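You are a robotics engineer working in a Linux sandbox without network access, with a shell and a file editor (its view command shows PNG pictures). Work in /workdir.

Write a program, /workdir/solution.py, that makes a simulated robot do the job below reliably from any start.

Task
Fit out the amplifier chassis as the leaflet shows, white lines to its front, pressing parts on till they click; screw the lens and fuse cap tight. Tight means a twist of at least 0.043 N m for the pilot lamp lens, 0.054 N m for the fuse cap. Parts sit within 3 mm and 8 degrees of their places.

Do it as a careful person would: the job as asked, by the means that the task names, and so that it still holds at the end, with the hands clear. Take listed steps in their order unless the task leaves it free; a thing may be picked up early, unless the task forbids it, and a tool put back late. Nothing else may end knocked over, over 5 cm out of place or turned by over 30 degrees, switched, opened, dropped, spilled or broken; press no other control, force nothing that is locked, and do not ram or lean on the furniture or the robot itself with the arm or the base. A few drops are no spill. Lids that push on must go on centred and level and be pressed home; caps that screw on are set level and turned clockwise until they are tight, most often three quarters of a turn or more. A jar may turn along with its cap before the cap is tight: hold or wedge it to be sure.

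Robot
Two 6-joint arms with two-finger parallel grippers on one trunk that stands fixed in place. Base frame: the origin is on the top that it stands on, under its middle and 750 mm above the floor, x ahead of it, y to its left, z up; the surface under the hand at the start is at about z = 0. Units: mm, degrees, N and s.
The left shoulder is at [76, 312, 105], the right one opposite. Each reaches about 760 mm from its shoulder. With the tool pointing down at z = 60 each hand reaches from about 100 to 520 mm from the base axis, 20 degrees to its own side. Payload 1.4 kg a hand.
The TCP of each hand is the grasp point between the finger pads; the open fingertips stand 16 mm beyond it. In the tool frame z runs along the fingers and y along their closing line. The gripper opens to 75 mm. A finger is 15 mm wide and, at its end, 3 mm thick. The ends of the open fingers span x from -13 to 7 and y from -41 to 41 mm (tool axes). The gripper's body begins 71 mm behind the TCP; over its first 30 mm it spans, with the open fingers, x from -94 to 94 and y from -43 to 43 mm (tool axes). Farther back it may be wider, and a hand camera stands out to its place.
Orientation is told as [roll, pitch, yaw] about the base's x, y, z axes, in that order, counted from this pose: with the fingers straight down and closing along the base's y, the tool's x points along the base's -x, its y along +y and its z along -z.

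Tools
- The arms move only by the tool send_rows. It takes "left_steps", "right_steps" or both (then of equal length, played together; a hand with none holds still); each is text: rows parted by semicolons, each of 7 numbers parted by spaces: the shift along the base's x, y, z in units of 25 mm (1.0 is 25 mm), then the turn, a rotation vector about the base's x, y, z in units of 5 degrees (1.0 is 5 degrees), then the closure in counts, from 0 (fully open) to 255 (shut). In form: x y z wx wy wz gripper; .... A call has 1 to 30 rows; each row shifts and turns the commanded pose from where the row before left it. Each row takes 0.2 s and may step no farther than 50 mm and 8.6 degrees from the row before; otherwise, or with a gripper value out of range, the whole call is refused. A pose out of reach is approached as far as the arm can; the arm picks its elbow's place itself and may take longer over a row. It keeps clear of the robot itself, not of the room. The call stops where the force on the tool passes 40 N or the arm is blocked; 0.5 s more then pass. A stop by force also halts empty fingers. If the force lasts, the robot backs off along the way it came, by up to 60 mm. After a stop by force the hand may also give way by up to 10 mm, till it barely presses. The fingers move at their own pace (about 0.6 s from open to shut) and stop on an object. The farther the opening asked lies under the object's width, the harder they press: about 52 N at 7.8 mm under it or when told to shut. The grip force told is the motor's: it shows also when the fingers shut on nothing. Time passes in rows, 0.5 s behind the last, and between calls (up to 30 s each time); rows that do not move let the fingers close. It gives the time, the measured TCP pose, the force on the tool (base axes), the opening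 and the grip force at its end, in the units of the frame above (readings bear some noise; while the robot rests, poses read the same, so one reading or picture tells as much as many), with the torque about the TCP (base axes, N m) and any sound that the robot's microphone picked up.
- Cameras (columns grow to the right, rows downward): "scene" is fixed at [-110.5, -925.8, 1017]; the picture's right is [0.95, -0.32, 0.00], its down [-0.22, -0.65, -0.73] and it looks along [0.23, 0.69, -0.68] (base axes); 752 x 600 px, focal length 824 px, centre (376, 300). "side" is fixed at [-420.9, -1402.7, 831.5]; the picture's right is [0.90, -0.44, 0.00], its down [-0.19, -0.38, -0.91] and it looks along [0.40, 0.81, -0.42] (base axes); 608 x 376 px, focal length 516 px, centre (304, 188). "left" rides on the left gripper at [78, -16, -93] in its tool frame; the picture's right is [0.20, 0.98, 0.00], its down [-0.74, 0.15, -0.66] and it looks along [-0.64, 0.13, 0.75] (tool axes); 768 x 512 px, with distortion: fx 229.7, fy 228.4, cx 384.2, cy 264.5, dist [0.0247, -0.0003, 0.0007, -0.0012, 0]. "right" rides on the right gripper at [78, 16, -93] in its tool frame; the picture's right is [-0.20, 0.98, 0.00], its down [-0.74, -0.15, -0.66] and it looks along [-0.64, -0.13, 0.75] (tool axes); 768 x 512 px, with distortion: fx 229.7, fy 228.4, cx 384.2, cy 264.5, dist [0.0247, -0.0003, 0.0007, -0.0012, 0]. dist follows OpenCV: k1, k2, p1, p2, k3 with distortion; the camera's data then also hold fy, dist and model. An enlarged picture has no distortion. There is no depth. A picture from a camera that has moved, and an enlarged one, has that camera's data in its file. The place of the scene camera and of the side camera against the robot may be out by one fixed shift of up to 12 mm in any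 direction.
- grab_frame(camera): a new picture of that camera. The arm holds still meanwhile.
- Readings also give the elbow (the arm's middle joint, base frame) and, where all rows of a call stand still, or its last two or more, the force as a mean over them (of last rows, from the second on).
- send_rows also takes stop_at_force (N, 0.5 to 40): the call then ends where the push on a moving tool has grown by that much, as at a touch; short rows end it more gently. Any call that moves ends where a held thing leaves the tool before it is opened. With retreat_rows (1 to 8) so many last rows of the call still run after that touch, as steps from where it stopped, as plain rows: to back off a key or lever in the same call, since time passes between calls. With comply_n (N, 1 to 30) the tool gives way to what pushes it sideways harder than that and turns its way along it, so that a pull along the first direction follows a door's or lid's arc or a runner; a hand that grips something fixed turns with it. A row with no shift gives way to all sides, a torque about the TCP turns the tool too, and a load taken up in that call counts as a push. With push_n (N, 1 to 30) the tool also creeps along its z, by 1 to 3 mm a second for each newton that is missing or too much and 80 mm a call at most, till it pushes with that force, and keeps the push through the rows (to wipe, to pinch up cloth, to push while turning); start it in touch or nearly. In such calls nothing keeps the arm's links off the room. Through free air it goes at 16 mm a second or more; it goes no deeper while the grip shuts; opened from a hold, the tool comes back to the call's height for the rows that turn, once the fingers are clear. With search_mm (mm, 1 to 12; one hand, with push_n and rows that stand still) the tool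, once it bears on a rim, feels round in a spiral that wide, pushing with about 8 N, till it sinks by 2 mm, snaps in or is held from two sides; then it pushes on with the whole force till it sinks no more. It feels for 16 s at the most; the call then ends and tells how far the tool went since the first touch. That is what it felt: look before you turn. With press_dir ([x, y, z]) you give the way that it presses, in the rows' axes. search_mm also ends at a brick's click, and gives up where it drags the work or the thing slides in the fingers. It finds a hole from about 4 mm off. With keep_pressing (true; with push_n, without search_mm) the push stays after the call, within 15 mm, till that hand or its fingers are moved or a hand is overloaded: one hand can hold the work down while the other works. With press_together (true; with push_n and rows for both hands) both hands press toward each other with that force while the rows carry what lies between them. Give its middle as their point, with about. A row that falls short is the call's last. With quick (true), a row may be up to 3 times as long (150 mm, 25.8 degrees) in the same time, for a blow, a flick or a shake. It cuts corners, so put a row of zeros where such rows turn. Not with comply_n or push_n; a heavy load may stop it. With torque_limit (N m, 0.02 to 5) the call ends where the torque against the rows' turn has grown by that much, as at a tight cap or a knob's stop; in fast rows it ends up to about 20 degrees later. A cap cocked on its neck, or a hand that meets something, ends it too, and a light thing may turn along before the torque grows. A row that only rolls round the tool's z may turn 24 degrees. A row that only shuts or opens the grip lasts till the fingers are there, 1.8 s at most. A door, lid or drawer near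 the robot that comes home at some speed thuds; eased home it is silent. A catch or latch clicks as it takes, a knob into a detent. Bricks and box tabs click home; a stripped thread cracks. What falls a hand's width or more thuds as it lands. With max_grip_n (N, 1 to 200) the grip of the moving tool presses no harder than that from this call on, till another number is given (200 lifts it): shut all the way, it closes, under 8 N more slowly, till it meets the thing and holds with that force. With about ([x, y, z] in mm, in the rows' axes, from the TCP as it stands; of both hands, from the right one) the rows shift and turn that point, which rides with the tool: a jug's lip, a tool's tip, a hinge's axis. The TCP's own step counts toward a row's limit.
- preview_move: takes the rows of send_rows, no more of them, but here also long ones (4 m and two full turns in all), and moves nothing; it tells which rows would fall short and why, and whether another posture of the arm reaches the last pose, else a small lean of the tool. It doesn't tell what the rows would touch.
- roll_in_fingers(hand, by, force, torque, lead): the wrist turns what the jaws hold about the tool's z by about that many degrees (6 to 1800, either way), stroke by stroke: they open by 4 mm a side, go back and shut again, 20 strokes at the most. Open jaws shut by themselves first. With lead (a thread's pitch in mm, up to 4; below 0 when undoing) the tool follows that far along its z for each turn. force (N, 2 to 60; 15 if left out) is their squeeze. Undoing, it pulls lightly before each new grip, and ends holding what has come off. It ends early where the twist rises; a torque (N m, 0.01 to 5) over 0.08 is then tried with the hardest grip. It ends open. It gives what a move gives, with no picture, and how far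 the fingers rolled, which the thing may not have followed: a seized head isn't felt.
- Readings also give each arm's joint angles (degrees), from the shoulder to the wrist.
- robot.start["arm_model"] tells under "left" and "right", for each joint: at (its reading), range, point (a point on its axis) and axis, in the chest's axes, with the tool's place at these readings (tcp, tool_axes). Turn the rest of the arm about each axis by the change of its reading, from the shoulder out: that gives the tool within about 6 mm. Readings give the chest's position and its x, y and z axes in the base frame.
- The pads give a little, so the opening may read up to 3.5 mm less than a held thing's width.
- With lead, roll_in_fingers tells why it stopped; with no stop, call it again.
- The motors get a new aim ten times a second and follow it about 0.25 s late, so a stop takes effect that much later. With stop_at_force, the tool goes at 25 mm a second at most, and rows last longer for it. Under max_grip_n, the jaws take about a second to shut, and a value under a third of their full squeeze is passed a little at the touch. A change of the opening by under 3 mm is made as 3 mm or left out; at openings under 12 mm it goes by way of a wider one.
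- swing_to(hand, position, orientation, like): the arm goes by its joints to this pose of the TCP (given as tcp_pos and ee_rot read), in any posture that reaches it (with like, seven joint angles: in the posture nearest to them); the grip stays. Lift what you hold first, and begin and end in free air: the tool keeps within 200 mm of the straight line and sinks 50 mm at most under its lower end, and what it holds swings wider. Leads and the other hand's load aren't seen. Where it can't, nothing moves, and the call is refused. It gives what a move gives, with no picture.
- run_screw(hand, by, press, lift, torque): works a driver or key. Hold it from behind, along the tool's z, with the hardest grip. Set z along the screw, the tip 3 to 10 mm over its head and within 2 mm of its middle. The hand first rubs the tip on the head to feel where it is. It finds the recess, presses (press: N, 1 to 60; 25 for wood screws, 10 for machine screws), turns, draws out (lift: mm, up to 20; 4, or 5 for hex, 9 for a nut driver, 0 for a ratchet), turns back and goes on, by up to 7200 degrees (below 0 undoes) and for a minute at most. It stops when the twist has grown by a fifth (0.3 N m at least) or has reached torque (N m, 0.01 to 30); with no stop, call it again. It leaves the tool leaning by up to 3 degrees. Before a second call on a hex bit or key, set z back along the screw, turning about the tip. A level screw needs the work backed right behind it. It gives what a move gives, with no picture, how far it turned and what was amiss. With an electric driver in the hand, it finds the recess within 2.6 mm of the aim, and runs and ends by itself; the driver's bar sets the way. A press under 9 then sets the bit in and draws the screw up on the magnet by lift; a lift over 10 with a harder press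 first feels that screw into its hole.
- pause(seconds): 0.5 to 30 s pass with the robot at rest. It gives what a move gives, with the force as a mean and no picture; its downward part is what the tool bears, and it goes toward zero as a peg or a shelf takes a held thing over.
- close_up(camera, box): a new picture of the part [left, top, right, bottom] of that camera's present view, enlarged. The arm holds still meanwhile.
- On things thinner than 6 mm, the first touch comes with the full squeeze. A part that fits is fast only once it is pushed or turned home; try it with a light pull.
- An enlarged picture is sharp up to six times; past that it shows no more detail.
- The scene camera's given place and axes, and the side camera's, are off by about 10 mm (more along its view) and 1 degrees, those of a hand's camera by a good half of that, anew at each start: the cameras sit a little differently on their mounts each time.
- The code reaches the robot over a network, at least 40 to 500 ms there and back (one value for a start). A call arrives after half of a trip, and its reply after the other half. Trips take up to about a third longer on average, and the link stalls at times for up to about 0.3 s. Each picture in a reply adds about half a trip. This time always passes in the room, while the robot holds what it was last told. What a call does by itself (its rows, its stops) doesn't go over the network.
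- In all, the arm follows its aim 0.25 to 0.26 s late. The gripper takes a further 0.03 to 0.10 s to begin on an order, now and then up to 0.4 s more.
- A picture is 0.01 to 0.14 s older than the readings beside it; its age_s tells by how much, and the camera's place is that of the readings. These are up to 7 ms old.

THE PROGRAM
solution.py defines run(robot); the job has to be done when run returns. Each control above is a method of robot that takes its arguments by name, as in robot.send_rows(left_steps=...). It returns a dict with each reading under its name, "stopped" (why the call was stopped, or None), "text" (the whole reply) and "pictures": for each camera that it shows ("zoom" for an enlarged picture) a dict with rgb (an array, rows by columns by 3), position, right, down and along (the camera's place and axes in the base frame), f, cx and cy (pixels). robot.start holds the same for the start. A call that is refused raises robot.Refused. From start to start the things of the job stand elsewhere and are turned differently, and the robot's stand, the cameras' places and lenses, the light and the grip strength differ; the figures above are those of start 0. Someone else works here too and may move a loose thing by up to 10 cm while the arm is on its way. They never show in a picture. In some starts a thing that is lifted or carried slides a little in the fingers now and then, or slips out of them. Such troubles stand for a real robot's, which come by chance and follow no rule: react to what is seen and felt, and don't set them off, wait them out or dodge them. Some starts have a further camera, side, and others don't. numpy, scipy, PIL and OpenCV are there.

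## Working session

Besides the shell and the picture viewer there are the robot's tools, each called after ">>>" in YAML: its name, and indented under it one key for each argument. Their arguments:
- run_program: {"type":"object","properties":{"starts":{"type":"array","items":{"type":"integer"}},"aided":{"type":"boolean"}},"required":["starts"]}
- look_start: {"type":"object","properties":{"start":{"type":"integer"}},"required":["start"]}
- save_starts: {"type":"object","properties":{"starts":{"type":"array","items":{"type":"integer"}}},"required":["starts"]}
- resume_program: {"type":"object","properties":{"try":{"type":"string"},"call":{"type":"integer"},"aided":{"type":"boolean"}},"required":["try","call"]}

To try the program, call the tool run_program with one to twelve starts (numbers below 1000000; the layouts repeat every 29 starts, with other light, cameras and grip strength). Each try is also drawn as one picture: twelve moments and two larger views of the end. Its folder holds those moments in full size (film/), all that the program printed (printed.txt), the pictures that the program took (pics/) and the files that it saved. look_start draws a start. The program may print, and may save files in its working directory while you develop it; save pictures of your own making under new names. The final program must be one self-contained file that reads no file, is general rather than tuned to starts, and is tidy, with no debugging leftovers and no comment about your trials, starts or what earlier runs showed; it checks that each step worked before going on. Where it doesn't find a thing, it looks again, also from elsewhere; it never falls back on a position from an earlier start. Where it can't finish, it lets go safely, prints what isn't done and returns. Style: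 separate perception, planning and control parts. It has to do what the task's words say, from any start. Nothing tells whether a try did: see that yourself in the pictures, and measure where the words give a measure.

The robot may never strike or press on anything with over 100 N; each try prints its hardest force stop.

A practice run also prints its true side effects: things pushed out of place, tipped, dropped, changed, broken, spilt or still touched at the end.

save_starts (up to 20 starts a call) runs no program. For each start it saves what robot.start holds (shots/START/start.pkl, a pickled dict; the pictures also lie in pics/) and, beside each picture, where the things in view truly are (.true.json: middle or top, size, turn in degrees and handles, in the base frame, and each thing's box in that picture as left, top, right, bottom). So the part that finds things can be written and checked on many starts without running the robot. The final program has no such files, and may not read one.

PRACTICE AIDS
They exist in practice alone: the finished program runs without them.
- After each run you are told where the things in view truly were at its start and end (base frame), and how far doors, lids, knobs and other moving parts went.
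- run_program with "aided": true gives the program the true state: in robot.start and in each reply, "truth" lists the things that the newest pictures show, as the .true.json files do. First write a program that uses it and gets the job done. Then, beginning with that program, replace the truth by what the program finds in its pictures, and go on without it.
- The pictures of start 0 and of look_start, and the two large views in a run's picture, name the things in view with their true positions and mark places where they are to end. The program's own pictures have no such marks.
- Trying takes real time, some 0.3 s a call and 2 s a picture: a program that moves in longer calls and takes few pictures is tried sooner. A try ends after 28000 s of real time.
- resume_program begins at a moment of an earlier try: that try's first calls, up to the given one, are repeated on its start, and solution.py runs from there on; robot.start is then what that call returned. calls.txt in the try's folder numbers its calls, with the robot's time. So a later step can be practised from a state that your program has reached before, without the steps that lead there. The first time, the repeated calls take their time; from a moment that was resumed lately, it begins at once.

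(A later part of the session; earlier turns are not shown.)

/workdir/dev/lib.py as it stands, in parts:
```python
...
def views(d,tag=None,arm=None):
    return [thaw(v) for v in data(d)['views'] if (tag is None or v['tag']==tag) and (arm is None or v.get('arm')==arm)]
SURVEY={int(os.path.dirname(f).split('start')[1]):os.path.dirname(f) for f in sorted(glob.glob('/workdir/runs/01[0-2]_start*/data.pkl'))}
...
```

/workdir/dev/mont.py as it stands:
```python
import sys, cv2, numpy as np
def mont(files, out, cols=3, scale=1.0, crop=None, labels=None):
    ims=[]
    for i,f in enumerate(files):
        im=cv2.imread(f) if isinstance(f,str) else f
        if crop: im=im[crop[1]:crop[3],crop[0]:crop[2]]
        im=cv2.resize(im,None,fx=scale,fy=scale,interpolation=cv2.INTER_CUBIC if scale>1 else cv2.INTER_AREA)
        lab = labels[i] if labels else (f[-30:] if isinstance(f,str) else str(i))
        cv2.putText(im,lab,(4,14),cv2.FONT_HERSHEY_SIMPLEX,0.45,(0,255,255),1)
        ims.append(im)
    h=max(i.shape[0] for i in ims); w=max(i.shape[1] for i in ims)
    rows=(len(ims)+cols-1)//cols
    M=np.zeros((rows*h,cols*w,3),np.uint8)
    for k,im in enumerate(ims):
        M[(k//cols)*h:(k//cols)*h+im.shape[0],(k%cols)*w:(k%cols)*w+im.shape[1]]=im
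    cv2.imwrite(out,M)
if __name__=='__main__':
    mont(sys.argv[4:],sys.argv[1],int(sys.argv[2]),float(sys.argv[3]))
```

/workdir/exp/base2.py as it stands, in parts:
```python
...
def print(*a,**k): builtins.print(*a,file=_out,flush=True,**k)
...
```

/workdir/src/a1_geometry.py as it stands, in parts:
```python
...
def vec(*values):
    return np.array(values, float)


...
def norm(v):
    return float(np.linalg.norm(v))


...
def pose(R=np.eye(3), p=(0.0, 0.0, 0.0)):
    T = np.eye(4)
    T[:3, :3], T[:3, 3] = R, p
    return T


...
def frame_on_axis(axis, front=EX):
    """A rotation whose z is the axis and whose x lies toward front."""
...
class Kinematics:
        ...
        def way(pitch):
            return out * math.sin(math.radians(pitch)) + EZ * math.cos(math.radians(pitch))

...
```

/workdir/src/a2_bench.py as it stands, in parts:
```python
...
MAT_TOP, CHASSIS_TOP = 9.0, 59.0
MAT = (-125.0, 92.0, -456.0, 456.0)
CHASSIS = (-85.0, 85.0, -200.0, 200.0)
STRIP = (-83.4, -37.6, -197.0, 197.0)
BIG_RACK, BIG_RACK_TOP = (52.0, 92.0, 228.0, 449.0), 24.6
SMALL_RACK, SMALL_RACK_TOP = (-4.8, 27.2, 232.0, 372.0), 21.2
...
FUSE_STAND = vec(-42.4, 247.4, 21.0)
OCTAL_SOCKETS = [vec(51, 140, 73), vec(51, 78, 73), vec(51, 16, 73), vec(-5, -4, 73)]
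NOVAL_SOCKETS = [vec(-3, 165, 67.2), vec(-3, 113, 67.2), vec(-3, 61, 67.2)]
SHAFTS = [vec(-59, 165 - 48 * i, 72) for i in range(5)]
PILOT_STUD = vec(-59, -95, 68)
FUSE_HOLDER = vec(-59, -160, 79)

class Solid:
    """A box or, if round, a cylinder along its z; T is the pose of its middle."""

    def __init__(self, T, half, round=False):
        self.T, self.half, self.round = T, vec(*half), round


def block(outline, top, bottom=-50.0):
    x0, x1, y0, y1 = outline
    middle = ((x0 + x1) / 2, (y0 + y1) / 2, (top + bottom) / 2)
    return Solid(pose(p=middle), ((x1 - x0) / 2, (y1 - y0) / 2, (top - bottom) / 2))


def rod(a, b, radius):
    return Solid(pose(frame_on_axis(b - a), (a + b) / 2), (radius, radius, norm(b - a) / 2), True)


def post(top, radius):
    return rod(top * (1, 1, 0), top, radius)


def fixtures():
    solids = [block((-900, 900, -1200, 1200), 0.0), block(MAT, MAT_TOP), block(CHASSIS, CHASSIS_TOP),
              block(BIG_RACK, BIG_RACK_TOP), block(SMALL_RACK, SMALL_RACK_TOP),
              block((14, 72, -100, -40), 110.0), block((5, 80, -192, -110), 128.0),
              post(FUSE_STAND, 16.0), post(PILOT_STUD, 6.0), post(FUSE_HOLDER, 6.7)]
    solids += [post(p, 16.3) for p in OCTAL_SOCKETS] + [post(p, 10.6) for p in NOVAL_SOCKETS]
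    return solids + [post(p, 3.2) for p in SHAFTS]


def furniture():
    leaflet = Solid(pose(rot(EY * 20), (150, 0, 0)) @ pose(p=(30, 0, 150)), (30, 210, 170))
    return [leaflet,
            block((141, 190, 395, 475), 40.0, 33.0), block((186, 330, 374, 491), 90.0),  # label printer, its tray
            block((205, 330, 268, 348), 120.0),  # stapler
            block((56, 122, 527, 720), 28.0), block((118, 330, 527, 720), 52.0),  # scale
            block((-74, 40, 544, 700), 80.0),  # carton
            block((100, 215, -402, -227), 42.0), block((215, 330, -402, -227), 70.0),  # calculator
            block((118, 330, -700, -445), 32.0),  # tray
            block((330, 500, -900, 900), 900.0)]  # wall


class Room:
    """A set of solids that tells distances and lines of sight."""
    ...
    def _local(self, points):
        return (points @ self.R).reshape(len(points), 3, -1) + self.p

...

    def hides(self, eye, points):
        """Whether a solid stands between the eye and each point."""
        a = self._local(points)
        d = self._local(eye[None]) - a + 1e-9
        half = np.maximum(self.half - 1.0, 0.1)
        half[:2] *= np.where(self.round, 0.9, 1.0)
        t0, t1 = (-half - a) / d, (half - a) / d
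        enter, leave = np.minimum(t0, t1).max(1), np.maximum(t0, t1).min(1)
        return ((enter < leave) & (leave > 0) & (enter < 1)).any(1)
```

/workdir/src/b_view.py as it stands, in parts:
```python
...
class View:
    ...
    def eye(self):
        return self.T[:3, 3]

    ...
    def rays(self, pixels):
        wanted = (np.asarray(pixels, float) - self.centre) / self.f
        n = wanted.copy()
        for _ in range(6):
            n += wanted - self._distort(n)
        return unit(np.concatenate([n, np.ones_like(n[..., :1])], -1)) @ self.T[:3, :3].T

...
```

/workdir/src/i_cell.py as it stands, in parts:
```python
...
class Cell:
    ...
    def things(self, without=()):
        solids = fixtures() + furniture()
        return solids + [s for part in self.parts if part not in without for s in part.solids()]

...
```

View /workdir/v/m2.png

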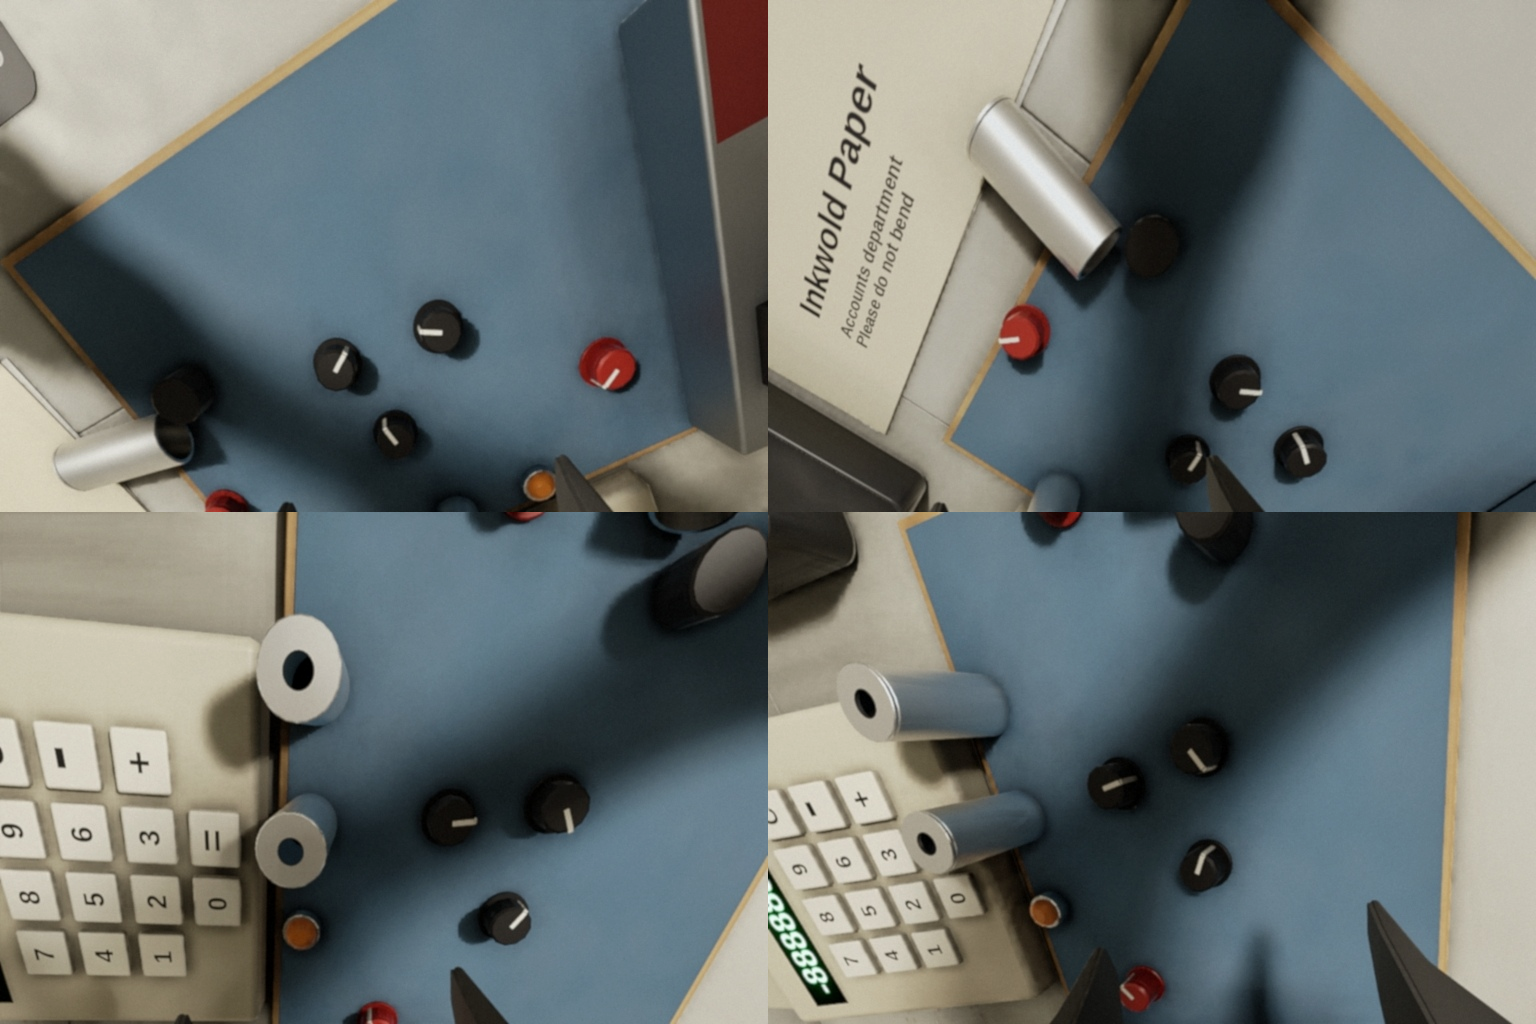

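```bash
cd /workdir && python - <<'E'
s=open('src/a2_bench.py').read()
a=s.index('class Solid:'); b=s.index('def furniture')
s=s[:a]+'''class Solid:
    """A box or, if round, a cylinder along its z; T is the pose of its middle."""

    def __init__(self, T, half, round=False, material="other"):
        self.T, self.half, self.round, self.material = T, vec(*half), round, material


def block(outline, top, bottom=-50.0, material="other"):
    x0, x1, y0, y1 = outline
    middle = ((x0 + x1) / 2, (y0 + y1) / 2, (top + bottom) / 2)
    return Solid(pose(p=middle), ((x1 - x0) / 2, (y1 - y0) / 2, (top - bottom) / 2), False, material)


def rod(a, b, radius):
    return Solid(pose(frame_on_axis(b - a), (a + b) / 2), (radius, radius, norm(b - a) / 2), True)


def post(top, radius):
    return rod(top * (1, 1, 0), top, radius)


def floors():
    """The table, and the board with the mat on it."""
    return [block((-900, 900, -1200, 1200), 0.0, material="table"), block(MAT, MAT_TOP, material="mat"),
            block(np.add(MAT, (-3, 3, -3, 3)), MAT_TOP - 1.5, material="wood")]


def fixtures():
    solids = [block(CHASSIS, CHASSIS_TOP, material="steel"), block(STRIP, CHASSIS_TOP + 0.3, material="strip"),
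              block(BIG_RACK, BIG_RACK_TOP, material="wood"), block(SMALL_RACK, SMALL_RACK_TOP, material="wood"),
              block(FUSE_STAND[[0, 0, 1, 1]] + (-12, 12, -12, 12), FUSE_STAND[2], material="wood"),
              block((14, 72, -100, -40), 110.0), block((5, 80, -192, -110), 128.0),
              post(PILOT_STUD, 6.0), post(FUSE_HOLDER, 6.7)]
    solids += [post(p, 16.3) for p in OCTAL_SOCKETS] + [post(p, 10.6) for p in NOVAL_SOCKETS]
    return solids + [post(p, 3.2) for p in SHAFTS]


'''+s[b:]
a=s.index('    def hides(')
s=s[:a]+'''    def _entries(self, starts, ways, shrink):
        """Where along each way (rows) it enters each solid (columns), taken as a box; infinite if it does not."""
        a = self._local(starts).astype(np.float32)
        d = (ways @ self.R).reshape(len(ways), 3, -1).astype(np.float32) + 1e-9
        half = np.maximum(self.half - shrink, 0.1).astype(np.float32)
        half[:2] *= np.where(self.round, 0.9, 1.0)
        t0, t1 = (-half - a) / d, (half - a) / d
        enter, leave = np.minimum(t0, t1).max(1), np.maximum(t0, t1).min(1)
        return np.where((enter < leave) & (leave > 0), enter, np.inf)

    def hides(self, eye, points):
        """Whether a solid stands between the eye and each point."""
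        return self._entries(points, eye - points, 1.0).min(1) < 1

    def cast(self, starts, ways):
        """Which solid each ray meets first, and how far along its way."""
        entries = self._entries(starts, ways, 0.0)
        return entries.argmin(1), entries.min(1)
'''
open('src/a2_bench.py','w').write(s)
s=open('src/i_cell.py').read().replace("solids = fixtures() + furniture()","solids = floors() + fixtures() + furniture()"); open('src/i_cell.py','w').write(s)
E
cat > dev/t21.py <<'E'
exec(open('/workdir/dev/lib.py').read())
room=Room(floors()+fixtures()+furniture()); M=np.array([s.material for s in room.solids])
for s in SURVEY:
  for arm in('left','right'):
    acc={}
    for v in views(SURVEY[s],'zoom',arm)[4:10]:
        g=np.stack(np.meshgrid(np.arange(4,768,8.),np.arange(4,400,8.)),-1).reshape(-1,2)
        i,t=room.cast(v.eye[None],v.rays(g)); L=np.log(cv2.resize(v.rgb,None,fx=1/8,fy=1/8,interpolation=cv2.INTER_AREA)[:50].reshape(-1,3)+8.)
        f=np.column_stack([L[:,0]-L[:,2],L[:,1]-(L[:,0]+L[:,2])/2,L.mean(1)])
        for m in('mat','table','wood','steel','strip'): acc.setdefault(m,[]).append(f[M[i]==m])
    print(s,arm[0],' '.join(f"{m} {np.median(np.concatenate(a),0)}" for m,a in acc.items() if sum(map(len,a))>50 and m!='strip'), 'mat l',np.array([np.percentile(a[:,2],70) for a in acc['mat'] if len(a)>20]).round(1))
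E
python dev/t21.py
```

```text
9 l mat [-0.3   0.04  4.07] table [0.21 0.03 4.74] wood [0.73 0.1  4.4 ] steel [0.07 0.02 3.66] mat l [4.2 4.7 4.7 4.2 3.8 3.6]
9 r mat [-0.39  0.06  4.49] table [0.06 0.03 5.24] wood [0.27 0.06 4.82] steel [-0.36  0.04  4.26] mat l [4.8 4.6 4.7 4.7 4.5 4.8]
1 l mat [-0.36  0.04  4.33] table [0.14 0.03 4.83] wood [0.65 0.09 4.33] steel [0.04 0.01 4.49] mat l [4.3 4.7 4.7 4.4 4.4 3.6]
1 r mat [-0.39  0.03  4.57] table [0.07 0.01 5.22] wood [0.37 0.05 4.86] steel [-0.38  0.03  4.28] mat l [4.8 4.7 4.8 4.8 4.6 4.8]
10 l mat [-0.41  0.04  4.19] table [0.15 0.03 4.53] wood [0.51 0.08 4.75] mat l [4.3 4.4 4.7 4.2 4.2 4.4]
10 r mat [-0.33  0.03  4.69] table [0.14 0.02 5.22] wood [0.4  0.05 4.89] steel [-0.18  0.02  4.15] mat l [4.7 4.9 4.9 4.9 4.6 4.8]
2 l mat [-0.36  0.05  4.13] table [0.21 0.04 4.46] wood [0.57 0.07 4.39] mat l [4.4 4.4 4.4 4.2 4.3 4.4]
2 r mat [-0.23  0.01  4.6 ] table [0.24 0.   5.21] wood [0.51 0.03 4.82] steel [-0.12  0.    3.98] mat l [4.7 4.9 4.9 4.8 4.5 4.7]
3 l mat [-0.3   0.04  4.36] table [0.17 0.04 4.99] wood [0.67 0.1  4.52] steel [0.05 0.02 5.12] mat l [4.4 4.8 4.8 4.4 4.2]
3 r mat [-0.35  0.04  4.79] table [0.08 0.03 5.32] wood [0.35 0.06 5.02] steel [-0.31  0.04  4.44] mat l [5.  5.  4.9 5.1 4.6 5. ]
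7 l mat [-0.29  0.04  4.27] table [0.25 0.04 4.57] wood [0.59 0.08 4.61] mat l [4.5 4.3 4.3 4.4 4.5 4.5]
7 r mat [-0.33  0.04  4.9 ] table [0.08 0.02 5.4 ] wood [0.36 0.07 5.09] steel [-0.27  0.04  3.89] mat l [4.9 5.1 5.  5.  4.8 4.9]
0 l mat [-0.39  0.05  3.96] table [0.17 0.04 4.39] wood [0.54 0.08 4.57] mat l [4.3 4.3 4.4 4.  3.9 4.2]
0 r mat [-0.37  0.04  4.66] table [0.12 0.02 5.18] wood [0.4  0.05 4.94] steel [-0.36  0.03  3.92] mat l [4.6 4.9 4.9 4.7 4.5 4.8]
11 l mat [-0.37  0.07  4.13] table [0.18 0.06 4.57] wood [0.58 0.1  4.42] steel [-0.16  0.05  3.62] mat l [4.2 4.7 4.7 4.2 4.1 4.4]
11 r mat [-0.32  0.06  4.42] table [0.13 0.03 5.24] wood [0.39 0.07 4.97] steel [-0.25  0.04  4.26] mat l [4.8 4.8 4.9 4.9 4.7 4.4]
12 l mat [-0.23  0.05  4.29] table [0.27 0.03 4.83] wood [0.75 0.07 4.07] steel [0.14 0.02 4.05] mat l [4.3 4.7 4.7 4.4 4.4 3.4]
12 r mat [-0.3   0.06  4.63] table [0.13 0.04 5.26] wood [0.43 0.07 4.91] steel [-0.28  0.04  4.25] mat l [4.8 4.9 4.8 4.9 4.4 4.8]
18 l mat [-0.29  0.05  4.01] table [0.24 0.03 4.57] wood [0.64 0.07 4.18] steel [0.   0.03 3.46] mat l [4.2 4.6 4.6 4.1 3.6 4.1]
18 r mat [-0.39  0.04  4.65] table [0.09 0.02 5.3 ] wood [0.34 0.05 4.98] steel [-0.37  0.02  4.31] mat l [4.9 4.8 4.9 4.9 4.9 4.7]
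22 l mat [-0.26  0.05  4.13] table [0.23 0.03 4.85] wood [0.75 0.1  4.36] steel [0.1  0.02 4.87] mat l [4.1 4.7 4.7 4.3 4.2 3.5]
22 r mat [-0.29  0.04  4.7 ] table [0.14 0.02 5.21] wood [0.45 0.06 4.88] steel [-0.3   0.03  4.28] mat l [4.9 4.8 4.8 4.9 4.6 4.9]
23 l mat [-0.29  0.05  4.12] table [0.21 0.04 4.69] wood [0.63 0.08 4.5 ] steel [0.05 0.02 3.67] mat l [4.3 4.7 4.7 4.3 4.1 4.3]
23 r mat [-0.32  0.05  4.67] table [0.12 0.03 5.26] wood [0.41 0.07 4.95] steel [-0.18  0.03  4.32] mat l [4.9 4.9 4.8 4.8 4.6 4.8]
4 l mat [-0.33  0.05  4.1 ] table [0.17 0.04 4.64] wood [0.67 0.1  4.34] steel [0.04 0.02 3.61] mat l [4.3 4.6 4.7 4.2 4.  3.6]
4 r mat [-0.29  0.04  4.64] table [0.15 0.02 5.28] wood [0.46 0.07 4.9 ] steel [-0.25  0.03  4.27] mat l [4.8 4.7 4.8 4.8 4.8 4.7]
5 l mat [-0.3   0.04  4.26] table [0.18 0.02 4.9 ] wood [0.71 0.09 4.45] steel [-0.08  0.02  3.65] mat l [4.4 4.8 4.8 4.4 4.1 4.2]
5 r mat [-0.42  0.04  4.73] table [0.06 0.02 5.19] wood [0.28 0.04 4.5 ] steel [-0.41  0.02  4.4 ] mat l [4.9 4.8 4.8 4.9 4.9 4.9]
6 l mat [-0.34  0.06  4.09] table [0.15 0.04 4.9 ] wood [0.66 0.11 4.29] steel [0.03 0.03 3.59] mat l [4.3 4.7 4.8 4.5 4.  3.4]
6 r mat [-0.25  0.02  4.71] table [0.18 0.   5.31] wood [0.48 0.05 4.9 ] steel [-0.16  0.01  4.33] mat l [4.9 4.8 4.8 4.8 4.9 4.8]
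```

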